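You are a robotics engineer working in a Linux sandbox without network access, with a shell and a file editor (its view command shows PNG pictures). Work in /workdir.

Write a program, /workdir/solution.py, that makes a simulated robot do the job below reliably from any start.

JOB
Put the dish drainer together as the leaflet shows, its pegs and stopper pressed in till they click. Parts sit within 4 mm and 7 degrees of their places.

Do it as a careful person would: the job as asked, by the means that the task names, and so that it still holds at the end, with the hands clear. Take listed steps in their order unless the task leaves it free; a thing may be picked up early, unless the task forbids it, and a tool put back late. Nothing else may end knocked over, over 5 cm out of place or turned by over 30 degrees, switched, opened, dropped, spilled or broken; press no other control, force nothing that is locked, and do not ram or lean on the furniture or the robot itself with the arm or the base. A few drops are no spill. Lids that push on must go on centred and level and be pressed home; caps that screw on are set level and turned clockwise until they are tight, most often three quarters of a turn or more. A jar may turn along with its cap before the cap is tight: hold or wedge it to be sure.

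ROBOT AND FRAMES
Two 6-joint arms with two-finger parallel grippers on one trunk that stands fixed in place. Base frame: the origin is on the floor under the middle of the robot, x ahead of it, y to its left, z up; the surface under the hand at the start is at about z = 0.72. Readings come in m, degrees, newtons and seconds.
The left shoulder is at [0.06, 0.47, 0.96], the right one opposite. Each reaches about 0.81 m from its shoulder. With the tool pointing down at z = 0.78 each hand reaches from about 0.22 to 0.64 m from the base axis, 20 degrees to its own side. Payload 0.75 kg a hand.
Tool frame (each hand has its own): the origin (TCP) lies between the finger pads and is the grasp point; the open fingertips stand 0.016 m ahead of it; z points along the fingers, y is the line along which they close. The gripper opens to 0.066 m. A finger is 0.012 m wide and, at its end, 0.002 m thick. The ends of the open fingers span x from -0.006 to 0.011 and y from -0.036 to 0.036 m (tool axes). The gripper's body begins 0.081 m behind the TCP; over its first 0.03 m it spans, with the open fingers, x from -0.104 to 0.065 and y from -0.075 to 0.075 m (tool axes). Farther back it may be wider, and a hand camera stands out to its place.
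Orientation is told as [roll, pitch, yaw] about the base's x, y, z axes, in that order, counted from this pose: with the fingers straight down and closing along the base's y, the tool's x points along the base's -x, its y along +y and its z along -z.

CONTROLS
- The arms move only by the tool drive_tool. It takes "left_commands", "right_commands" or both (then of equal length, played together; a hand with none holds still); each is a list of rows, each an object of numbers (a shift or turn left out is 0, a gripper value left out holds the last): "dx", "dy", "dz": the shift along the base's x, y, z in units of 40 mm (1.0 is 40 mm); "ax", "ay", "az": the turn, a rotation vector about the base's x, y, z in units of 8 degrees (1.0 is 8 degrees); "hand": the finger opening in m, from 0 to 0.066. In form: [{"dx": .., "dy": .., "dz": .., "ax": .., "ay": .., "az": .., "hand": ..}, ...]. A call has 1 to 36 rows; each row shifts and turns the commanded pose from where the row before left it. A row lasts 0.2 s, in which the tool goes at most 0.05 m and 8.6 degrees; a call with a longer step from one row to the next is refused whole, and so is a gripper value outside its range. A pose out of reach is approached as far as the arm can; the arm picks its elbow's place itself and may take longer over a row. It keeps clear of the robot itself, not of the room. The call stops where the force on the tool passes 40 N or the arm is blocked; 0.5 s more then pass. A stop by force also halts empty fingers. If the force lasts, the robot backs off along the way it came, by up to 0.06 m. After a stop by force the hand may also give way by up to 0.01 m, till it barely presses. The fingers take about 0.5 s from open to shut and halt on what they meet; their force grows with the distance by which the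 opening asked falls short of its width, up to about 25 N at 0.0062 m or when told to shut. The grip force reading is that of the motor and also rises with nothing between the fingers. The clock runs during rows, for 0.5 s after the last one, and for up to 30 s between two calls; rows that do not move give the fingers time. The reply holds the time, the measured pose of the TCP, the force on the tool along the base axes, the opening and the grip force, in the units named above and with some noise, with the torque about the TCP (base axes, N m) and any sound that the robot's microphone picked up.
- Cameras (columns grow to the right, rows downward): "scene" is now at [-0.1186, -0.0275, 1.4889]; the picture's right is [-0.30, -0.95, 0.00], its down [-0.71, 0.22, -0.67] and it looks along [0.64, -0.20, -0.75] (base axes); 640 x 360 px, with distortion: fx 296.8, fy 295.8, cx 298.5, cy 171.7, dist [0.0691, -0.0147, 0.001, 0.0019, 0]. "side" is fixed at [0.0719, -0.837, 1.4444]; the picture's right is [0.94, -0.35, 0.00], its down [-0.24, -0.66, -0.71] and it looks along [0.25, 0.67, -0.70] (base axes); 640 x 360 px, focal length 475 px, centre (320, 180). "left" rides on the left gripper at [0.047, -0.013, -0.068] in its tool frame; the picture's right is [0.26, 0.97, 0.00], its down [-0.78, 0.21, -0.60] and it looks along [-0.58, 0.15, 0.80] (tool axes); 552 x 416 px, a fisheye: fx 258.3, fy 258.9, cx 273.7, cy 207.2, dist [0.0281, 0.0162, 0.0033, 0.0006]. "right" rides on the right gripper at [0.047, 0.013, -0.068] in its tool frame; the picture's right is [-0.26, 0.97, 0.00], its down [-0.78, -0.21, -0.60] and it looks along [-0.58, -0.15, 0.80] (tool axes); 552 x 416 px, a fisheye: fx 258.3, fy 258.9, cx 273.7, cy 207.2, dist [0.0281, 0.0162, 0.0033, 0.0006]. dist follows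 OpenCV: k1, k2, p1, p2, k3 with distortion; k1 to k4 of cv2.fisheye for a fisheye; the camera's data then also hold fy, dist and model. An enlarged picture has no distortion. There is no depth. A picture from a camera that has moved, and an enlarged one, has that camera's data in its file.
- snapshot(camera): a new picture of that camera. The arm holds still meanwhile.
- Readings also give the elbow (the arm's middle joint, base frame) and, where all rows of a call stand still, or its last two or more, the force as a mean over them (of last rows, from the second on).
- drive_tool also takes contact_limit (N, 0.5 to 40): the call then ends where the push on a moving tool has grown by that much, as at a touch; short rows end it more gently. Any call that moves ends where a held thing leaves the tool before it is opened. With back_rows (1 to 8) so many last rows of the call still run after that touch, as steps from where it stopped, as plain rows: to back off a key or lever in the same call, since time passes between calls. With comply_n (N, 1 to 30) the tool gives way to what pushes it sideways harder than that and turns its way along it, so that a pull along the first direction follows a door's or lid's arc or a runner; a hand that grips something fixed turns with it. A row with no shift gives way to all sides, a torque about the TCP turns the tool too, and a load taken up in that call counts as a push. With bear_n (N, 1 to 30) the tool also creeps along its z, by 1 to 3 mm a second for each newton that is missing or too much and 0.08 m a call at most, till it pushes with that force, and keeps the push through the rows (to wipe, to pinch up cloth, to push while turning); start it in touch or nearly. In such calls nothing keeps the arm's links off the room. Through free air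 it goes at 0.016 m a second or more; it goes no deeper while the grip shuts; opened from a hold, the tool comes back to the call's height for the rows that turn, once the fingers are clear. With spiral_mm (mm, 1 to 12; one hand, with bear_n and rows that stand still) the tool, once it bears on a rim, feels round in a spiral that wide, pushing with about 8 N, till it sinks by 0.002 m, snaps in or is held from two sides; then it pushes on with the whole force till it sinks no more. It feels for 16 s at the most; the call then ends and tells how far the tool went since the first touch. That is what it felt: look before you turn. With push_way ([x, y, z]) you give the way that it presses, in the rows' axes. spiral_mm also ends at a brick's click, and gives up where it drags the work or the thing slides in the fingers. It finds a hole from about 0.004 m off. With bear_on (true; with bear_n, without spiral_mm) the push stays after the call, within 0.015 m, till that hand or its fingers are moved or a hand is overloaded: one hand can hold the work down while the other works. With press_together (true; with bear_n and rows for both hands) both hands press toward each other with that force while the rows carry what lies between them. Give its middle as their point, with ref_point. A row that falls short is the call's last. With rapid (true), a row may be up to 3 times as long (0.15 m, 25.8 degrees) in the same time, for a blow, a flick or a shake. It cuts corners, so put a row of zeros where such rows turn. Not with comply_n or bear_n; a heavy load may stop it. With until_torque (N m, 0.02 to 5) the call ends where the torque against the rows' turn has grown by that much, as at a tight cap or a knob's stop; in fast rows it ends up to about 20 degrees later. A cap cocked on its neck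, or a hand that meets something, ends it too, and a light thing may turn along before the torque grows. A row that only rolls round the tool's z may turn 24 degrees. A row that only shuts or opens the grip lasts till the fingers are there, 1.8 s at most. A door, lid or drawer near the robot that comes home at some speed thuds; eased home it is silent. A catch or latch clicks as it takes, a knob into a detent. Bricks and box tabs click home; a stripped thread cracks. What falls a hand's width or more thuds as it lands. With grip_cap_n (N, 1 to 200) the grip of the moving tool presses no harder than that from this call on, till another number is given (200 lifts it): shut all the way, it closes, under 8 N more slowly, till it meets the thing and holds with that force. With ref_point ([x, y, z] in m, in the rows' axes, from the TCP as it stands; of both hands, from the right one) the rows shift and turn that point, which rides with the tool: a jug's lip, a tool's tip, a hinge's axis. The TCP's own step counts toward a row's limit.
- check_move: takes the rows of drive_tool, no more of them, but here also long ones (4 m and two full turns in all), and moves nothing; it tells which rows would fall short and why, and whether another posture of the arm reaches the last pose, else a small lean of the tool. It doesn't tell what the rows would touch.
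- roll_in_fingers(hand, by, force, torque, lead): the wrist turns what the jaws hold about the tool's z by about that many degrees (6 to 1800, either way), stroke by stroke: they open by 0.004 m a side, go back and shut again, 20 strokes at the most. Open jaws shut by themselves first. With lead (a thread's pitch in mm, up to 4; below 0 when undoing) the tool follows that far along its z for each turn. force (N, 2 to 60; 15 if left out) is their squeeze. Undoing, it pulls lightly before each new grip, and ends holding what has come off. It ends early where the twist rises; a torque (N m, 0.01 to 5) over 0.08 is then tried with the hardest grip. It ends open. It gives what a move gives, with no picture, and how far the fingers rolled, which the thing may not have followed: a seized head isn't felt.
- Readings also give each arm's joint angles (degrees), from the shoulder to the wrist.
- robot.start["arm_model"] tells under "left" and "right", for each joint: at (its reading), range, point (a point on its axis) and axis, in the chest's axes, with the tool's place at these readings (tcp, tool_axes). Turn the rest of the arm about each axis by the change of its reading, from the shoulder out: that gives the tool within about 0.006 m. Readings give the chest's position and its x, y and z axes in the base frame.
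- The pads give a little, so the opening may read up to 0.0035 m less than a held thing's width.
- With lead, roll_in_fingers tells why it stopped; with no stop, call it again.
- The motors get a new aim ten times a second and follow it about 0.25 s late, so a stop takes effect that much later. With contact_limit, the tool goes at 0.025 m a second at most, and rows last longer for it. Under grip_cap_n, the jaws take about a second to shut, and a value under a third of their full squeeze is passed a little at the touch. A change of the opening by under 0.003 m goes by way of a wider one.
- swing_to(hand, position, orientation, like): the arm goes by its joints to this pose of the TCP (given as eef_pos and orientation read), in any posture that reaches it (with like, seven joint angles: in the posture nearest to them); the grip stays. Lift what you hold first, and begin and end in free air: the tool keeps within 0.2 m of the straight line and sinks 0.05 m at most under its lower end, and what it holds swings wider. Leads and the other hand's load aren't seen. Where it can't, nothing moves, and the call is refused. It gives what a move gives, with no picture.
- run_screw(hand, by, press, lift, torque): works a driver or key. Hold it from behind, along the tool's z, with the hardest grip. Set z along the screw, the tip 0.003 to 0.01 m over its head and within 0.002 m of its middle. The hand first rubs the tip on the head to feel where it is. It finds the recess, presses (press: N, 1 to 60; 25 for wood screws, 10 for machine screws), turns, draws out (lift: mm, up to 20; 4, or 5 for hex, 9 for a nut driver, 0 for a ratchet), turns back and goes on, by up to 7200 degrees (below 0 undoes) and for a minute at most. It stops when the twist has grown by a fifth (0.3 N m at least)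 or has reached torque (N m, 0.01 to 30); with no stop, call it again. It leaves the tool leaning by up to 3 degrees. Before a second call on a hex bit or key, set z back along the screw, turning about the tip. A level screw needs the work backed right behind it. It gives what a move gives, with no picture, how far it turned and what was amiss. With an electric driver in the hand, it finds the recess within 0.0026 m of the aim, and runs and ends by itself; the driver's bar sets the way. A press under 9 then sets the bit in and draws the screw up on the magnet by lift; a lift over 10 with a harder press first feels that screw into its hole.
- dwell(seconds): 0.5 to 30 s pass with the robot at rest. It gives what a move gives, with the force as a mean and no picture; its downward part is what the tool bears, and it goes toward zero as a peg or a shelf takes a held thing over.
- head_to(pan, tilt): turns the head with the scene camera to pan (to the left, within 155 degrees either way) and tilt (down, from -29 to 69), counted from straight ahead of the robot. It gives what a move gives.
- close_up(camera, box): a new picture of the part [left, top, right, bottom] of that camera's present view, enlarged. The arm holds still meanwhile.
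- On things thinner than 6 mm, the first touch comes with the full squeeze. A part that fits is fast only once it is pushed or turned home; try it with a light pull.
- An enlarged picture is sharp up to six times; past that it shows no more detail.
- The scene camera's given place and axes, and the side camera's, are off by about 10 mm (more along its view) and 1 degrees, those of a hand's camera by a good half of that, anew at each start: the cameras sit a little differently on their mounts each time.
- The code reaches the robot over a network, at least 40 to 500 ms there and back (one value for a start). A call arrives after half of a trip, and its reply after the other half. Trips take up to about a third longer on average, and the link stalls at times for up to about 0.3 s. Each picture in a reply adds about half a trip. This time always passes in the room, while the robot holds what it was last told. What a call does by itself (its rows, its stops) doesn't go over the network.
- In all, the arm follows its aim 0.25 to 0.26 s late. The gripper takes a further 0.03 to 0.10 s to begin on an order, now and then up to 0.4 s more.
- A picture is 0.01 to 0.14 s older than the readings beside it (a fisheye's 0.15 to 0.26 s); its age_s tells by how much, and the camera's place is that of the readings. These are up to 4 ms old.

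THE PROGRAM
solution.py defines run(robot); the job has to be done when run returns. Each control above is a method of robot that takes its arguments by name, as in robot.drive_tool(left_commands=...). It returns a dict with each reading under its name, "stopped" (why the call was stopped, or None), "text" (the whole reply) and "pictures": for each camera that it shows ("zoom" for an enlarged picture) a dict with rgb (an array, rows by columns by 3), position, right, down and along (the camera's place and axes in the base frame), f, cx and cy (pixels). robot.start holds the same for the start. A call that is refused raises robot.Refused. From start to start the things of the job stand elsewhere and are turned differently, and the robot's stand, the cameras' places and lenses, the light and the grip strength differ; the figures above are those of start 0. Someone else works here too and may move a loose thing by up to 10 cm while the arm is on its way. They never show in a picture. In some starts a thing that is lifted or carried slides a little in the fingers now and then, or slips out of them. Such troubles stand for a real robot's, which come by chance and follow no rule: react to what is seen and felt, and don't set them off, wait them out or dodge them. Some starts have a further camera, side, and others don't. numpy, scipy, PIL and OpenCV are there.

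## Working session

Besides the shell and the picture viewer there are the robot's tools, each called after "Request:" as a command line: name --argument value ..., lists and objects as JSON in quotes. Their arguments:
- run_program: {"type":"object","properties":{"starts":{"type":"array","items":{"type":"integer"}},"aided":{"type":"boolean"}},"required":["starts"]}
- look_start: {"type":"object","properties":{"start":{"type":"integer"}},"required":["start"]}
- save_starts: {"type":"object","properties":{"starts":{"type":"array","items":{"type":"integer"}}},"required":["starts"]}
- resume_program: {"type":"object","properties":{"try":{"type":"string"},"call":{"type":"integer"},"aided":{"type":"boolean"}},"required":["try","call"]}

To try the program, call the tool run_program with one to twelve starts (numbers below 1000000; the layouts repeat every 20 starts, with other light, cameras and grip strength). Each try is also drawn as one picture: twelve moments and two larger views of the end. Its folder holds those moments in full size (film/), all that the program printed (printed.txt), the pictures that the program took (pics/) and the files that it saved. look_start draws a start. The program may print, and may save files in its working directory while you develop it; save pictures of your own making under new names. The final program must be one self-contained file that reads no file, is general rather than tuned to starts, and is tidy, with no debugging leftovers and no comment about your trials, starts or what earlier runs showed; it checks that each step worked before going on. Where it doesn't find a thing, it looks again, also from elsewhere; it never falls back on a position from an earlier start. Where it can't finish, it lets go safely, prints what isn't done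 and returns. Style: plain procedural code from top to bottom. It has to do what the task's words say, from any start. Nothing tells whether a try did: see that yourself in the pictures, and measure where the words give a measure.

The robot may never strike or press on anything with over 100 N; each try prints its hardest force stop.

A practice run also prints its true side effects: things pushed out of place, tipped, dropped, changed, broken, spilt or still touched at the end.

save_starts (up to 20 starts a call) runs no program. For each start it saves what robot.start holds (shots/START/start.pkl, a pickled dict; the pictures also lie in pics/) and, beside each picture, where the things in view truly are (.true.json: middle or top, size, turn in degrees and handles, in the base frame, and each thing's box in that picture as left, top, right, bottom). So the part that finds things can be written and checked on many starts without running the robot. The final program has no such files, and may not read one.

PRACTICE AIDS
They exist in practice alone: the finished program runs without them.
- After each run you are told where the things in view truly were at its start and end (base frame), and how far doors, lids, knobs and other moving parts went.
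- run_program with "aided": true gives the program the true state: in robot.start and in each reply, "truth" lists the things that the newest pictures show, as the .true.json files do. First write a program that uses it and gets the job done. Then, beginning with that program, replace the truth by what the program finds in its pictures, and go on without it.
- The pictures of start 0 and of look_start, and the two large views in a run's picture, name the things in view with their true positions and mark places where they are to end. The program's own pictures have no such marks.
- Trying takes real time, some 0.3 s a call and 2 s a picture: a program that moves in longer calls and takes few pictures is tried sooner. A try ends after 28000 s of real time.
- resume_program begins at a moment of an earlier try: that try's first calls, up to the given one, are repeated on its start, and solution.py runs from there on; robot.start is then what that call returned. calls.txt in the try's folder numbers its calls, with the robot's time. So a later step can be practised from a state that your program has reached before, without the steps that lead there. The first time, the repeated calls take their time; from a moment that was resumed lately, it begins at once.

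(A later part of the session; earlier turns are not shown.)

```bash
cd /workdir && cat src/h_plan.py src/i_choose.py
```

```text
# ---------------------------------------------------------------- ways to hold the parts

def grips(point, across, approach, depth, width, gap, cost, skew=(0, 0, 0), bear=0):
    """The two grips, with the hand either way round, whose pads meet point at depth along the tool's z.

    Where room is short the hand comes askew by some degrees; the pads then turn the part square.
    To take a thin part that lies flat, the fingertips bear on the ground by some mm."""
    rows = []
    for y in (unit(across), -unit(across)):
        R = rot(np.multiply(skew, DEG)) @ np.c_[np.cross(y, approach), y, approach]
        T = pose(np.array(point) * MM - R @ [1 * MM, 0, depth * MM], R)
        rows.append(dict(T=T, point=np.array(point) * MM, across=y, width=width * MM, bear=bear * MM,
                         opening=min((width + 2 * gap) * MM, WIDE), cost=cost + np.square(skew).sum() / 50))
    return rows


def leaning(axis, tilt):
    return rot(np.multiply(axis, tilt * DEG)) @ -EZ


def round_grips(places, tilts, roll=0):
    return [grip for height, width, depth, cost in places for tilt in tilts
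            for grip in grips((0, 0, height), EY, leaning(EY, tilt), depth, width, 7,
                              cost + (min(tilt, 90) / 45) ** 2, EX * roll)]


def all_grips(kind):
    rows = []
    if kind == 'stopper':
        for roll in (0, 8, -8):
            rows += round_grips([(19, 14.8, 9, 0), (24, 15, 12, 1)], range(0, 43, 6), roll)
            rows += round_grips([(21, 15, 11, .5), (22, 15, 13, 1)], range(48, 97, 8), roll)
        rows += round_grips([(8, 30.5, 12, 0)], (90, 110, 130, 150, 180))
    if kind == 'peg':
        rows = round_grips([(112, 13.9, 4, 0)], (0, 15, 30, 40, 50, 60, 75, 90))
        rows += round_grips([(z, 11.6, 4, .6) for z in (92, 72)], (40, 50, 60, 75, 90))
        rows += round_grips([(z, 11.6, 13, .8) for z in (50, 25)], (60, 90, 120))
    if kind == 'rail':
        for y in range(0, 91, 15):
            for tilt in range(-60, 61, 10):
                cost = (y / 45) ** 2 + (tilt / 40) ** 2
                for roll in (0, 10, -10):
                    rows += grips((0, y, 12.5 + abs(tilt) / 14), EX, leaning(EX, tilt), 16, 24, 8, cost, EY * roll)
                rows += grips((abs(tilt) / 14, y, 12), EZ, rot(EZ * tilt * DEG) @ -EX, 16, 24, 8, cost + 1)
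    if kind == 'hoop':
        for roll in range(0, 61, 10):
            for pitch in range(-60, 61, 10):
                approach = rot(EX * roll * DEG) @ leaning(EY, pitch)
                for x in (-12, 0, 12):
                    rows += grips((x, 0, 95), np.cross(approach, EX), approach, 7, 5, 8,
                                  (roll / 35) ** 2 + (pitch / 35) ** 2 + (x / 20) ** 2)
        for x, z, across in (50, 20, EX), (-50, 20, EX), (50, 55, EX), (-50, 55, EX), (0, 95, EZ):
            for tilt in (0, 15, -15):
                rows += grips((x, 0, z), across, rot(across * tilt * DEG) @ EY, 13.8 + abs(tilt) / 15, 5, 6,
                              6 + abs(tilt) / 5, bear=3)
    if kind == 'cup':
        for tilt in range(-60, 61, 10):
            cost = (tilt / 40) ** 2
            for x in (0, 15, 30):
                rows += grips((x, 0, 76), EY, leaning(EY, tilt), 16, 56, 5, cost + (x / 30) ** 2)
            for x in (-25, 25):
                rows += grips((x, 26.5, 80), EY, leaning(EY, tilt), 16, 3, 7, cost + 1.5)
            rows += grips((48.5, 0, 82), EX, leaning(EX, tilt), 16, 3, 7, cost + 2.5)
    if kind == 'divider':
        for tilt in range(-70, 71, 10):
            for y in (0, 12):
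                rows += grips((0, y, 98 + abs(tilt) / 20), EX, leaning(EX, tilt), 16, 2.7, 8,
                              (tilt / 40) ** 2 + (y / 25) ** 2)
            rows += grips((0, 0, 88), EY, leaning(EY, tilt), 14, 49, 7, (tilt / 40) ** 2 + 2.5)
        for z in (20, 40, 60):
            rows += grips((0, 0, z), EY, EX, 14.8, 49, 7, 6, bear=3)
    return [g for g in rows if clearance(PALMS['left'], apply(inv(g['T']), SHAPES[kind]['cloud'])).min() > 4 * MM]


GRIPS = {kind: all_grips(kind) for kind in SHAPES if kind != 'tray'}
BACK = 45 * MM


def alike(kind, T):
    """The poses in which a part looks the same as at T."""
    n = 24 if kind in ROUND else 2
    return np.array([T @ turned(EZ * 2 * np.pi * k / n) for k in range(n)])


def backed(T, distance):
    return T @ pose(-EZ * distance)


def raised(T, height):
    return pose(EZ * height) @ T


# ---------------------------------------------------------------- keeping clear of things

def cloud_of(bodies):
    return np.vstack([apply(T, body['cloud']) for body, T in bodies])


def obstacles(*left_out):
    """Points on all bodies but the large flat ones and those whose names begin with the given words."""
    bodies = world()[1]
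    return cloud_of(b for name, b in bodies.items() if not f'{name} '.startswith(tuple(f'{w} ' for w in ('board', *left_out))))


def gap_between(bodies, cloud, far=.03):
    """The least distance from these bodies to a cloud of points, the table, the board and the leaflet."""
    gap = far
    for body, T in bodies:
        near = cloud[((cloud - apply(T, body['middle'])) ** 2).sum(1) < (body['radius'] + far) ** 2]
        if len(near):
            gap = min(gap, clearance(body, apply(inv(T), near), far).min())
    corners = np.vstack([apply(T, body['points'][::len(body['points']) // 40 + 1]) for body, T in bodies])
    return min(gap, ground_gap(corners, far))


def hand_gap(hand, tool, opening, cloud):
    """How much room a hand has at a pose; its body needs more than its fingers."""
    *fingers, palm = hand_bodies(hand, tool, opening).values()
    gap = gap_between([palm], cloud) - 4 * MM
    return gap if gap < 0 else min(gap, gap_between(fingers, cloud))


def strain(hand, tools):
    """A cost that grows near the joints' limits and near poses that have failed, and is endless beyond the limits."""
    q = joints_for(hand, tools)
    room = np.minimum(q - LOWEST, HIGHEST - q) / (np.array([20, 15, 22, 50, 20, 25]) * DEG)
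    cost = 2 * (np.clip(1 - room, 0, 1) ** 2).sum(-1) + .03 * q[..., 5] ** 2
    for failed in ARMS[hand]['failed']:
        cost += 2 * np.exp(-(((q - failed) / (np.array([3, 3, 5, 20, 15, 20]) * DEG)) ** 2).sum(-1))
    return np.where(room.min(-1) < 0, np.inf, cost)


def station(hand, held, poses, rise, cloud, margin=0.0):
    """A place where a part is taken or left: the cost of each grip in each of its poses there."""
    tools = np.asarray(poses)[None] @ np.array([g['T'] for g in held])[:, None]
    cost = strain(hand, tools) + .3 * (strain(hand, raised(tools, rise)) + strain(hand, backed(tools, BACK)))
    cost[(tools[..., 2, :3] @ PALMS[hand]['points'].T).min(-1) + tools[..., 2, 3] < TABLE + 5 * MM] = np.inf
    return dict(hand=hand, grips=held, poses=poses, tools=tools, cost=cost, rise=rise, cloud=cloud, margin=margin, checked={})


def crowding(stop, g, k):
    """A cost that grows as the hand has less room at a station, and on its way in and out."""
    tool, grip = stop['tools'][g, k], stop['grips'][g]
    if (g, k) not in stop['checked']:
        gap = np.inf
        for T in (tool, backed(tool, BACK / 2), backed(tool, BACK), raised(tool, stop['rise'])):
            if gap > .5 * MM:
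                gap = min(gap, hand_gap(stop['hand'], T, grip['opening'], stop['cloud']) + grip['bear'] - stop['margin'])
        stop['checked'][g, k] = max(0, 6 * MM / gap - 1) * .7 if gap > .5 * MM else np.inf
    return stop['checked'][g, k]


def best_pose(stop, g):
    """The cost and the index of the best pose for one grip at a station."""
    best = np.inf, 0
    for k in np.argsort(stop['cost'][g]):
        if stop['cost'][g, k] >= best[0]:
            break
        best = min(best, (stop['cost'][g, k] + crowding(stop, g, k), k))
    return best


def best_grips(stations, most=1, limit=30.0):
    """The cheapest grips that work at all these stations, as (cost, index)."""
    own = np.array([g['cost'] for g in stations[0]['grips']])
    bound = own + sum(s['cost'].min(1) for s in stations)
    found = []
    for g in np.argsort(bound):
        if bound[g] >= (found[most - 1][0] if len(found) >= most else limit):
            break
        cost = own[g]
        for s in stations:
            cost += best_pose(s, g)[0] if cost < limit else 0
        if cost < limit:
            found = sorted(found + [(cost, g)])
    return found[:most]


def moving_bodies(hand, q, opening):
    tool, forearm = arm_poses(hand, q)
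    bodies = [*hand_bodies(hand, tool, opening).values(), (FOREARM, forearm)]
    name = ARMS[hand]['holds']
    return bodies + ([(SHAPES[PARTS[name]['kind']], tool @ VALUES[name])] if name else [])


def find_path(hand, goal, opening):
    """Joint angles by way of which the arm gets to goal without touching anything."""
    start, cloud = ARMS[hand]['q'], obstacles(hand, ARMS[hand]['holds'])
    ends = [(tool_pose(hand, q)[:3, 3], gap_between(moving_bodies(hand, q, opening), cloud)) for q in (start, goal)]

    def is_free(a, b, room=1.0):
        n = int(abs((b - a) * [3, 3, 2, 1, 1.3, .7]).max() / (4 * DEG)) + 2
        for t in RNG.permutation(n) + 1:
            bodies = moving_bodies(hand, a + (b - a) * t / n, opening)
            leeway = [gap - 1.5 * MM + .12 * room ** 2 * np.linalg.norm(bodies[2][1][:3, 3] - p) for p, gap in ends]
            need = min(22 * MM * room, *leeway)
            if gap_between(bodies, cloud) < need:
                return False
        return True

    def lifted(q, height):
        """Straight up, or else by the shoulder and the elbow."""
        straight = joints_for(hand, raised(tool_pose(hand, q), height))
        fits = ((straight > LOWEST) & (straight < HIGHEST)).all() and abs(straight - q).max() < 1
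        return straight if fits else q + height * np.array([0, -2.6, 1.2, 0, .6, 0])

    routes = [[]] + [[lifted((start + goal) / 2, h)] for h in (.04, .08)]
    routes += [[lifted(start, a), lifted(goal, b)] for a, b in
               sorted(((a, b) for a in (0, .04, .08, .13, .19) for b in (0, .04, .08, .13, .19)), key=sum)[1:]]
    for vias in routes:
        points = [start, *(np.clip(q, LOWEST, HIGHEST) for q in vias), goal]
        if all(is_free(a, b) for a, b in zip(points, points[1:])):
            return points

    # Else ways grow at random from both ends, mostly upward, till two of them can be joined.
    ways = [[start]], [[goal]]
    for k in range(1200):
        own, room = ways[k % 2], max(.55, 1 - k / 600)
        way = own[int(len(own) * RNG.uniform() ** 2)]
        q = np.clip(way[-1] + RNG.normal([0, -10, 6, 0, 0, 0], 15) * RNG.uniform(.2, 1.5) * DEG, LOWEST, HIGHEST)
        if is_free(way[-1], q, room):
            own.append(way + [q])
            other = min(ways[1 - k % 2], key=lambda w: abs(w[-1] - q).max() + RNG.uniform(0, .5))
            if is_free(q, other[-1], room):
                return (own[-1] + other[::-1])[::-1 if k % 2 else 1]
    raise Trouble(f'no free way for the {hand} arm')


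def travel(hand, goal, opening=None):
    """Takes the tool to a pose, round whatever is in the way. Where it ends far off, its command is set afresh."""
    arm = ARMS[hand]
    points = find_path(hand, joints_for(hand, goal), min(opening or WIDE, arm['opening']))
    legs = [joint_line(hand, a, b, .8 if arm['holds'] else 1.2) for a, b in zip(points, points[1:]) if abs(a - b).max() > 1e-4]
    follow(hand, np.vstack(legs or points), opening)
    miss = difference(tool_pose(hand), goal)
    if not arm['aim_known'] or np.linalg.norm(miss[:3]) > 5.5 * MM or np.linalg.norm(miss[3:]) > 1.2 * DEG:
        with suppress(STATE['robot'].Refused):
            swing(hand, points[-1])


def straight_line(hand, start, goal, step):
    d = difference(goal, start)
    n = int(max(np.linalg.norm(d[:3]), np.linalg.norm(d[3:]) * .12) / step) + 1
    path = np.array([joints_for(hand, nudged(start, d * (k + 1) / n)) for k in range(n)])
    if (path[:, 2] < KINK + 3 * DEG).any() or abs(np.diff(np.vstack([joints_for(hand, start), path]), axis=0)).max() > .4:
        raise Trouble(f'the {hand} arm cannot reach there')
    return path


def glide(hand, goal, step=8 * MM):
    """Takes the tool to a pose in a straight line."""
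    follow(hand, straight_line(hand, tool_pose(hand), goal, step))


def rest_pose(hand):
    return VALUES['robot'] @ pose([.33, .6 * SIDE[hand], 1.05], DOWN)


def park(hand):
    if np.linalg.norm(difference(tool_pose(hand), rest_pose(hand))[:3]) > .04:
        travel(hand, rest_pose(hand), None if ARMS[hand]['holds'] else WIDE)


def busy_space(hand, tools):
    """Points on an arm at the poses that it is about to take."""
    return cloud_of(body for T in tools for body in moving_bodies(hand, joints_for(hand, T), WIDE))


def make_way(hand, tools):
    """Parks the other arm if it is near these poses of this one."""
    other = OTHER[hand]
    bodies, cloud = moving_bodies(other, ARMS[other]['q'], WIDE), busy_space(hand, tools)
    if min(clearance(body, apply(inv(T), cloud), .08).min() for body, T in bodies) < .07:
        park(other)


def watch(hand, points, tool):
    """Puts this hand's camera where it sees the points from the side, while the other hand works at tool."""
    other, middle = OTHER[hand], points.mean(0)
    busy, cloud = busy_space(other, [tool, raised(tool, .05), tool_pose(other)]), obstacles(*HANDS, ARMS[other]['holds'])
    screens = [b for name, b in world()[1].items() if name.split()[0] not in HANDS and name != ARMS[other]['holds']]
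    screens += moving_bodies(other, joints_for(other, tool), ARMS[other]['opening'])[:4]
    head = world()[0]['scene'][:3, 3]
    tools = [tool_pose(hand)]
    for heading in np.arange(0, 360, 15) * DEG:
        for slope in np.array([30, 42, 55]) * DEG:
            for roll in np.arange(4) * 90 * DEG:
                R = about(2, heading) @ about(1, np.pi / 2 + slope) @ about(2, roll)
                tools += [pose(middle - R[:, 2] * d, R) @ inv(VALUES[hand + ' camera']) for d in (.27, .34, .42)]
    tools = np.array(tools)
    cameras = tools @ VALUES[hand + ' camera']
    sight = middle - cameras[:, :3, 3]
    cost = (strain(hand, tools) + 4 * (unit(sight) @ unit(middle - head)) ** 2 + 4 * np.linalg.norm(sight, axis=1)
            + 30 * (1 - (unit(sight) * cameras[:, :3, 2]).sum(1)) ** 1.5 + 1.0 * (np.arange(len(tools)) > 0))
    best = np.inf, None
    for k in np.argsort(cost):
        if cost[k] >= best[0]:
            break
        bodies = moving_bodies(hand, joints_for(hand, tools[k]), WIDE)
        if gap_between(bodies, cloud) < .028 or min(clearance(b, apply(inv(T), busy), .08).min() for b, T in bodies) < .07:
            continue
        hidden = sum(blocked(b, apply(inv(T), cameras[k, :3, 3]), apply(inv(T), points), .98, MM)
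                     for b, T in screens + bodies[:2])
        best = min(best, (cost[k] + 5 * (hidden > 0).mean(), k))
    if best[1] is None:
        park(hand)
    elif best[1]:
        travel(hand, tools[best[1]], WIDE)
    return best[1] is not None


# ---------------------------------------------------------------- what goes where, and by which hand

# The seats in the leaflet's order, each as a kind of part and a number.
SEATS = ([('stopper', 0), ('rail', 0), ('rail', 1)] + [('hoop', i) for i in range(6)]
         + [('peg', 1), ('peg', 2), ('peg', 0), ('cup', 0), ('divider', 0)])

# How far each kind of part goes down from its first touch, and the points of it that have to find their way in.
DEPTHS = dict(stopper=7 * MM, rail=8.5 * MM, hoop=24 * MM, peg=20 * MM, cup=14 * MM, divider=92 * MM)
FEET = dict(stopper=[[0, 0, 0]], rail=[[0, .11, 0], [0, -.11, 0]], hoop=[[.05, 0, 0], [-.05, 0, 0]], peg=[[0, 0, 0]],
            cup=[[.05, 0, 0], [-.05, 0, 0]], divider=[[0, .024, 0], [0, -.024, 0]])
HOVER = 15 * MM
RELAY_COST = 5.0


def part_in(seat):
    return next((name for name, part in PARTS.items() if part['seat'] == seat), None)


def nearest_alike(kind, goal, T):
    """That pose of a part at its goal which is turned most nearly as T is."""
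    if kind in ROUND:
        return pose(goal[:3, 3], turn_between(T[:3, 2], goal[:3, 2]) @ T[:3, :3])
    return max(alike(kind, goal), key=lambda U: U[:3, 0] @ T[:3, 0])


def bearers(seat):
    """The parts in which this seat is."""
    return [part_in(s) for s in dict(hoop=[('rail', 0), ('rail', 1)], divider=[('cup', 0)]).get(seat[0], [])]


def seat_pose(seat):
    kind, i = seat
    below = [nearest_alike(kind_of(name), place(name), np.eye(4)) for name in bearers(seat)]
    if kind == 'hoop':
        near, far = (apply(T, [0, HOLES[i], DEPTHS[kind]]) for T in below)
        return pose((near + far) / 2 - EZ * DEPTHS[kind], turn_between(EX, (far - near) * [1, 1, 0]))
    if kind == 'divider':
        return below[0] @ pose(EZ * 3 * MM)
    spots = dict(stopper=[DRAIN], rail=CHANNELS, peg=SOCKETS, cup=[RECESS])[kind]
    return VALUES['tray'] @ pose([*spots[i], 6.3 * MM if kind == 'stopper' else FLOOR])


def lift_height(name):
    """How far a part must rise to be free of what it stands on or in."""
    body, cloud = SHAPES[kind_of(name)], obstacles(*HANDS, name)
    heights = np.array([25, 32, 45, 60, 80, 105]) * MM
    return next((h for h in heights if gap_between([(body, raised(place(name), h))], cloud) > 7 * MM), heights[1])


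def seat_station(hand, held, name, seat):
    """A hand that leans out of its arm's plane is soft, and presses badly."""
    stop = station(hand, held, alike(seat[0], seat_pose(seat)), DEPTHS[seat[0]] + HOVER, obstacles(*HANDS, name))
    stop['cost'] += 4 * np.sin(joints_for(hand, stop['tools'])[..., 3:5]).prod(-1) ** 2
    return stop


def meeting_poses(kind):
    """Poses of a part, turned every way, in the air between the arms."""
    middles, turns = RNG.uniform([.3, -.06, .94], [.42, .06, 1], (600, 3)), Rotation.from_quat(RNG.normal(size=(600, 4)))
    return np.array([VALUES['robot'] @ pose(p, R) @ pose(-SHAPES[kind]['middle']) for p, R in zip(middles, turns.as_matrix())])


def spare_poses(kind, tilts, cloud):
    """Poses in which a part can rest at one of these tilts on a free piece of the board, or of the table beside it."""
    body, poses = SHAPES[kind], []
    rests = [resting_poses(kind, tilt, .3 * body['radius']) for tilt in tilts]
    for k, spot in enumerate(RNG.uniform([-.2, -.5, 0], [.05, .5, 0], (1000, 3))):
        rest = rests[k % len(rests)]
        T = shifted(rest[RNG.integers(len(rest))], spot)
        points, near = apply(T, body['cloud']), cloud[np.linalg.norm(cloud - spot, axis=1) < body['radius'] + .06]
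        beyond = clearance(BOARD, points * [1, 1, 0])
        if ((beyond.max() < 1e-6 or beyond.min() > .025) and not over_tray(points)
                and clearance(body, apply(inv(T), near)).min(initial=1) > .02):
            poses.extend(alike(kind, raised(T, MM + TABLE * (beyond.min() > .025))))
    return np.array(poses)


def best_relay(giver, firsts, name, seat, tilt):
    """The cheapest way from one of these (cost, grip) to a grip that suits the seat.

    The part is put down at this tilt, or with none goes from hand to hand. Put down anywhere, it is a step on."""
    kind, cloud, in_air = seat[0], obstacles(*HANDS, name), tilt is None
    poses = meeting_poses(kind) if in_air else spare_poses(kind, [tilt], cloud)
    rise, margin = (0, 8 * MM) if in_air else (25 * MM, 0)
    giving = station(giver, [grip for _, grip in firsts], poses, rise, cloud, 2 * margin)
    goals = [seat_station(hand, GRIPS[kind], name, seat) for hand in ([OTHER[giver]] if in_air else HANDS)]
    costs = giving['cost'] + [[cost] for cost, _ in firsts]
    order = np.argsort(costs + RNG.uniform(0, 3, costs.shape)).T[:1500 // len(firsts)]
    free = ((i, k) for row in order for i, k in enumerate(row) if costs[i, k] < 25 and crowding(giving, i, k) < 9)
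    best = dict(cost=np.inf)
    for i, k in islice(free, 150):
        cost, first, tool = RELAY_COST + costs[i, k] + crowding(giving, i, k), firsts[i][1], giving['tools'][i, k]
        relay = dict(cost=cost + 40, first=first, pose=poses[k], in_air=in_air)
        if relay['cost'] < best['cost'] and not in_air:
            best = relay
        hands = [body for d in (0, BACK) for body in hand_bodies(giver, backed(tool, d), first['opening']).values()]
        for goal in goals if cost < best['cost'] else []:
            taking = station(goal['hand'], GRIPS[kind], alike(kind, poses[k]), rise,
                             np.vstack([cloud, cloud_of(hands)]) if in_air else cloud, margin)
            if in_air:
                apart = np.linalg.norm(taking['tools'][..., :3, 3] - tool[:3, 3], axis=-1)
                taking['cost'][(taking['tools'][..., :3, 2] @ tool[:3, 2] > .4) | (apart < 25 * MM)] = np.inf
            for onward, g in best_grips([taking, goal], 1, min(30, best['cost'] - cost)):
                best = dict(relay, cost=cost + onward, grip=GRIPS[kind][g], spin=spin_of(taking, g))
    return best


def spin_of(stop, g):
    """The turn of a part, into a pose that looks the same, for which a grip is best at a station."""
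    return inv(stop['poses'][0]) @ stop['poses'][best_pose(stop, g)[1]]


def choose_relay(giver, firsts, name, seat):
    """Slim parts go from hand to hand and the others are put down, unless that doesn't serve."""
    rests, best = RESTS[seat[0]], dict(cost=np.inf)
    for tilt in [None, *rests[1:]] if seat[0] in HOLDERS else [*rests[:2], None, *rests[2:]]:
        if best['cost'] > 22:
            best = min(best, best_relay(giver, firsts, name, seat, tilt), key=lambda relay: relay['cost'])
    return best


def choose_pickup(seat):
    """The hand, part, grip and turn of the part with which to begin filling a seat; one that lies on the tray goes first."""
    kind, best = seat[0], (np.inf,)
    names = [name for name in loose_parts(kind) if over_tray(apply(place(name), inner_points(kind)))] or loose_parts(kind)
    sources = [(name, station(hand, GRIPS[kind], alike(kind, place(name)), lift_height(name), obstacles(*HANDS, name)))
               for name in names for hand in HANDS]
    for name, source in sources:
        for cost, g in best_grips([source, seat_station(source['hand'], GRIPS[kind], name, seat)], 1, min(best[0], 30)):
            best = cost, name, source, g
    starts = [(best_grips([source], 40)[::2], name, source) for name, source in sources] if best[0] > RELAY_COST + 3 else []
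    for n, (found, name, source) in enumerate(sorted((row for row in starts if row[0]), key=lambda row: row[0][0])):
        if n == 0 or best[0] > 25:
            relay = choose_relay(source['hand'], [(c, GRIPS[kind][g]) for c, g in found], name, seat)
            if relay['cost'] < best[0]:
                best = relay['cost'], name, source, next(g for _, g in found if GRIPS[kind][g] is relay['first'])
    if len(best) == 1:
        for name in names:
            refute(name)
        raise Trouble(f'no hand can take a {kind}')
    STATE['cost'], name, source, g = best
    return source['hand'], name, GRIPS[kind][g], spin_of(source, g)
```

```bash
cd /workdir && cat src/j_act.py
```

```text
# ---------------------------------------------------------------- handling the parts

DOUBTS = (2.5, 5), (6, 10), (12, 18)
COMFORTABLE_REACH, PULL = .56, 43 * MM


def see(name, cameras, helpers=(), points=None):
    """Looks at a part and at others that help to judge its place, with ever more doubt about any that is amiss.

    Tells whether the part is where it should be, or at least hidden."""
    pics = [take_picture(camera, corners(name, 25 * MM) if points is None else points) for camera in cameras]
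    names = [*helpers, name]
    doubts = {n: list(DOUBTS if n in (name, 'tray') else DOUBTS[:1]) for n in names}
    while True:
        amiss = next((n for n, verdict in absorb(pics, names).items() if verdict == 'amiss'), None)
        if amiss is None:
            return True
        if doubts[amiss]:
            doubt_part(amiss, *doubts[amiss].pop(0))
            if PARTS[amiss]['seat']:
                doubt_part('tray', *DOUBTS[0])
        elif amiss == name:
            return False
        elif names == [amiss, name] and holder_of(name):
            forget('tray')
            raise Trouble('the tray is not where it was')
        else:
            names.remove(amiss)


def see_loose(name, cameras, helpers=()):
    if not see(name, cameras, helpers):
        if not holder_of(name):
            refute(name)
        raise Trouble(f'the {name} is not where it was')


def is_holding(hand):
    arm = ARMS[hand]
    return arm['opening'] > .8 * MM and -5 * MM < arm['opening'] - arm['grip']['width'] < 3.5 * MM


def see_held(hand, cameras, helpers=(), points=None, slip=(.2, .5)):
    name = ARMS[hand]['holds']
    doubt_part(name, *slip)
    if not is_holding(hand) or not see(name, cameras, helpers, points):
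        ARMS[hand]['unsure'] = True
        raise Trouble(f'the {name} has slipped in the {hand} hand')


def set_fingers(hand, opening):
    rows = [dict(hand=min(float(opening), WIDE)), dict(dz=0), dict(dz=0)]
    take_readings(STATE['robot'].drive_tool(**{hand + '_commands': rows}))


def peck(hand, start, goal, back, step):
    """Draws back along a direction, and goes from start to goal so that every joint takes up its play on the way."""
    path = straight_line(hand, start, goal, step)
    change = path[-1] - joints_for(hand, start)
    slack = np.where(change > 0, 1, -1) * np.maximum(.35 * DEG - abs(change), 0)
    first = joints_for(hand, start) - slack
    clear = joints_for(hand, shifted(tool_pose(hand), back * max(0, (start - tool_pose(hand))[:3, 3] @ back)))
    path = path - np.outer(np.clip(1 - np.arange(1, len(path) + 1) / (.5 * len(path)), 0, 1), slack)
    follow(hand, np.vstack([(ARMS[hand]['q'] + clear) / 2, clear, first, first, path]))


def neighbours(name):
    """The two nearest parts that stand close to this one."""
    cloud = apply(place(name), SHAPES[kind_of(name)]['cloud'])
    gaps = [(clearance(SHAPES[kind_of(n)], apply(inv(place(n)), cloud), .1).min(), n)
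            for n, part in PARTS.items() if n not in (name, 'tray') and part['known']]
    return [n for gap, n in sorted(gaps)[:2] if gap < .08]


def pick_up(hand, name, grip, spin):
    """Takes a part from where it stands, or from the other hand."""
    arm, giver = ARMS[hand], holder_of(name)

    def target():
        return place(name) @ spin @ grip['T']

    if not giver:
        make_way(hand, [target(), backed(target(), BACK)])
    arm['failed'].append(joints_for(hand, target()))
    arm['grip'] = grip
    travel(hand, backed(target(), BACK), grip['opening'])
    see_loose(name, [hand, giver or 'scene'], [] if giver else neighbours(name))
    if hand_gap(hand, target(), grip['opening'], obstacles(hand, name)) + grip['bear'] < -2 * MM:
        raise Trouble(f'there is no room to take the {name} this way')
    glide(hand, backed(target(), 22 * MM))
    see_loose(name, [hand])
    bias = target()[:3, 2] * grip['bear']
    for tolerance in (2, 2.4, 2.8, 4):
        aim = shifted(target(), bias)
        peck(hand, backed(aim, 20 * MM), aim, -aim[:3, 2], 4 * MM)
        bias += .6 * np.clip((target() - tool_pose(hand))[:3, 3], -4 * MM, 4 * MM)
        see_loose(name, [hand])
        miss = difference(inv(target()) @ tool_pose(hand), np.eye(4))
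        if abs(miss[:3]).max() < tolerance * MM and np.linalg.norm(miss[3:]) < 1.3 * tolerance * DEG:
            break
    else:
        raise Trouble(f'the {hand} hand does not get to the {name}')
    in_hand, rise = inv(tool_pose(hand)) @ place(name) @ spin, lift_height(name)
    set_fingers(hand, 0)
    if not is_holding(hand):
        doubt_part(name, *DOUBTS[1])
        raise Trouble(f'the {hand} hand has missed the {name}')
    if giver:
        set_fingers(giver, ARMS[giver]['grip']['opening'])
        ARMS[giver]['holds'] = None
    arm.update(holds=name, unsure=False)
    pads, square = apply(in_hand, grip['point']), turn_between(in_hand[:3, :3] @ grip['across'], EY)
    believe(name, pose(pads * [1, 0, 1], square) @ pose(-pads) @ in_hand, np.zeros((6, 6)))
    doubt_part(name, 1, 2.5)
    if giver:
        glide(giver, backed(tool_pose(giver), BACK), 6 * MM)
    else:
        glide(hand, raised(tool_pose(hand), rise), 4 * MM)
    see_held(hand, [hand])
    arm['failed'].pop()
    STATE['snapped'] = False


def let_go(hand):
    arm = ARMS[hand]
    name, T = arm['holds'], place(arm['holds'])
    set_fingers(hand, arm['grip']['opening'])
    arm['holds'] = None
    believe(name, T, part_spread(kind_of(name), T, 1.2, 2))


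def put_down(hand, T):
    """Sets the held part down at a free place."""
    name = ARMS[hand]['holds']
    make_way(hand, [T @ inv(VALUES[name]), raised(T, .08) @ inv(VALUES[name])])
    travel(hand, raised(T, 25 * MM) @ inv(VALUES[name]))
    doubt_part(name, .7, 1.5)
    see(name, [hand, 'scene'])
    glide(hand, raised(T, -2 * MM) @ inv(VALUES[name]), 2.5 * MM)
    let_go(hand)
    glide(hand, backed(tool_pose(hand), BACK), 6 * MM)
    doubt_part(name, *DOUBTS[0])
    see_loose(name, [hand, 'scene'])


def held_grip(hand):
    return dict(ARMS[hand]['grip'], T=inv(VALUES[ARMS[hand]['holds']]), cost=0)


def set_aside(hand):
    """Puts the held part down wherever that is easy, and lying if it could not stand."""
    name = ARMS[hand]['holds']
    kind, cloud = kind_of(name), obstacles(*HANDS, name)
    spare = station(hand, [held_grip(hand)], spare_poses(kind, RESTS[kind], cloud), 25 * MM, cloud)
    spare['cost'] += 10 * (spare['poses'][:, 2, 2] > .95) * (kind in HOLDERS)
    cost, k = best_pose(spare, 0)
    if cost == np.inf:
        raise Trouble(f'there is no room to put the {name} down')
    put_down(hand, spare['poses'][k])


def hand_over(giver, relay):
    name, taker = ARMS[giver]['holds'], OTHER[giver]
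    tool = relay['pose'] @ inv(VALUES[name])
    make_way(giver, [tool])
    travel(giver, tool)
    see_held(giver, [giver, 'scene'], slip=(.7, 1.5))
    pick_up(taker, name, relay['grip'], relay['spin'])


def misfit(name, seat):
    """How far each foot of a part is from where it would be in the seat."""
    kind, T = seat[0], place(name)
    return apply(T, FEET[kind]) - apply(nearest_alike(kind, seat_pose(seat), T), FEET[kind])


def sits_well(name, seat):
    return (np.linalg.norm(misfit(name, seat), axis=1).max() < 3.2 * MM
            and angle(place(name)[:3, 2], seat_pose(seat)[:3, 2]) < 5.5 * DEG)


def tool_over(name, seat, height):
    """The pose of the tool that has the held part this high over its place in the seat."""
    return raised(nearest_alike(seat[0], seat_pose(seat), place(name)), height) @ inv(VALUES[name])


def push(hand, goal, force):
    """Goes to a pose nearby, and bears straight down with about this force if it is held up."""
    start, q = ARMS[hand]['q'], joints_for(hand, goal)
    step = q - start - jacobian(hand, q)[2] * force / STIFFNESS
    way = np.sign(step) * (abs(step) > .1 * DEG)
    rows = 4 + int(np.linalg.norm(difference(goal, tool_pose(hand))[:3]) / (2.5 * MM))
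    send(hand, [start + step * min(1, k / rows) + lead(hand, q, way) for k in range(1, rows + 3)])


def press_home(hand, name, seat):
    """Takes a part that has found its way in down to the bottom, pressing harder only where it sticks."""
    clicks, force, step = seat[0] in ROUND, 1.0, 4 * MM
    height = misfit(name, seat)[:, 2].mean()
    while not STATE['snapped'] and force < (4 if height > DEPTHS[seat[0]] - 3.5 * MM else 16 if clicks else 7):
        push(hand, tool_over(name, seat, max(height - step, -1.5 * MM)), force)
        sunk = height - misfit(name, seat)[:, 2].mean()
        height -= sunk
        if height < 1.5 * MM and force > 2 and not clicks:
            break
        if sunk < 1.5 * MM or height < 1.5 * MM:
            force += 2
        step = np.clip(2 * sunk, 2.5 * MM, 5 * MM if clicks else 16 * MM)
    relax(hand)
    doubt_part('tray', .3, .5)


def draw_tray_nearer(hand):
    """Slides a tray that stands too far off along the board, by the rail that has just gone in."""
    start = tool_pose(hand)
    glide(hand, shifted(start, -EX * (PULL + VALUES['tray'][0, 3])), 2 * MM)
    relax(hand)
    VALUES['tray'] = shifted(VALUES['tray'], (tool_pose(hand) - start)[:3, 3] * [1, 1, 0])
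    doubt_part('tray', 4, 6)


def landmarks(seat):
    """What a seat is judged by: the parts that bear it, or else the tray and the far rail."""
    return bearers(seat) if seat[0] == 'hoop' else ['tray', *(bearers(seat) or filter(None, [part_in(('rail', 1))]))]


def steady_slant(hand, point):
    """The way up from a point of the held part along which the arm is least sure: coming down it, it lands best."""
    q, to_world = ARMS[hand]['q'], VALUES['robot']
    _, _, points, axes = chain(hand, q)
    motions = np.cross(axes, apply(inv(to_world), point) - points) @ to_world[:3, :3].T
    give = motions[:, 2] / STIFFNESS @ motions
    return np.r_[np.clip(.55 * give[:2] / give[2], -.45, .45), 1]


def insert(hand, name, seat, goal):
    """Brings the held part to its seat, pecks till it finds its way in under the cameras' eyes, and presses it home."""
    kind, arm, depth = seat[0], ARMS[hand], DEPTHS[seat[0]]
    hover = raised(goal, depth + HOVER) @ inv(VALUES[name])

    def round_feet(size):
        return np.vstack([box(p, size) for p in apply(raised(seat_pose(seat), depth + 4 * MM), FEET[kind])])

    def have_a_look(*slip):
        see_held(hand, cameras, landmarks(seat), np.vstack([corners(name, 8 * MM), round_feet((.06, .06, .03))]), slip)

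    def come_down(height):
        touch = shifted(tool_over(name, seat, depth), bias)
        peck(hand, shifted(touch, slant * 12 * MM), shifted(touch, slant * height), EZ, 2 * MM)

    def goes_in():
        for _ in range(2):
            off = misfit(name, seat)
            if not STATE['snapped'] and (off[:, 2].mean() > depth - MM or abs(off[:, :2]).max() > 2.8 * MM):
                return False
            press_home(hand, name, seat)
            if STATE['snapped']:
                return True
            have_a_look(1, 2)
            if kind not in ROUND and misfit(name, seat)[:, 2].max() < 2 * MM:
                return True
        return misfit(name, seat)[:, 2].max() < .45 * depth

    cameras = [hand, 'scene'] + [OTHER[hand]] * watch(OTHER[hand], round_feet((.02, .02, .004)), hover)
    arm['failed'].append(joints_for(hand, hover))
    travel(hand, hover)
    have_a_look(.7, 1.5)
    slant, bias = steady_slant(hand, place(name)[:3, 3]), np.zeros(3)
    for attempt in range(10):
        if kind == 'hoop' or attempt % 2 == 0:
            come_down(4 * MM)
            miss = misfit(name, seat).mean(0) - EZ * depth - slant * 4 * MM
            bias = np.clip(bias - .4 * miss, -3 * MM, 3 * MM)
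            have_a_look(*((.4, 2) if attempt else (.2, .5)))
        come_down(-5 * MM)
        if goes_in():
            break
    else:
        raise Trouble(f'the {name} does not find its way in')
    for _ in range(3 if seat == ('rail', 0) and -VALUES['robot'][0, 3] > COMFORTABLE_REACH else 0):
        if sits_well(name, seat) and VALUES['tray'][0, 3] > 6 * MM - PULL:
            draw_tray_nearer(hand)
            have_a_look(1, 1.5)
    leave_in_seat(hand, name, seat, cameras)
    arm['failed'].pop()


def note_seated(name, seat, T):
    PARTS[name]['seat'] = seat
    believe(name, inv(VALUES['tray']) @ T, part_spread(seat[0], T, .4, .6))


def leave_in_seat(hand, name, seat, cameras):
    """Lets go of a part, and notes it as seated if it has clicked or is seen to sit well."""
    let_go(hand)
    if seat[0] in ROUND and STATE['snapped']:
        note_seated(name, seat, seat_pose(seat))
    glide(hand, backed(tool_pose(hand), BACK), 6 * MM)
    if not PARTS[name]['seat']:
        see_loose(name, cameras, landmarks(seat))
        if not sits_well(name, seat) or seat[0] in ROUND and misfit(name, seat)[0, 2] > .8 * MM:
            raise Trouble(f'the {name} does not sit well')
        note_seated(name, seat, place(name))
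```

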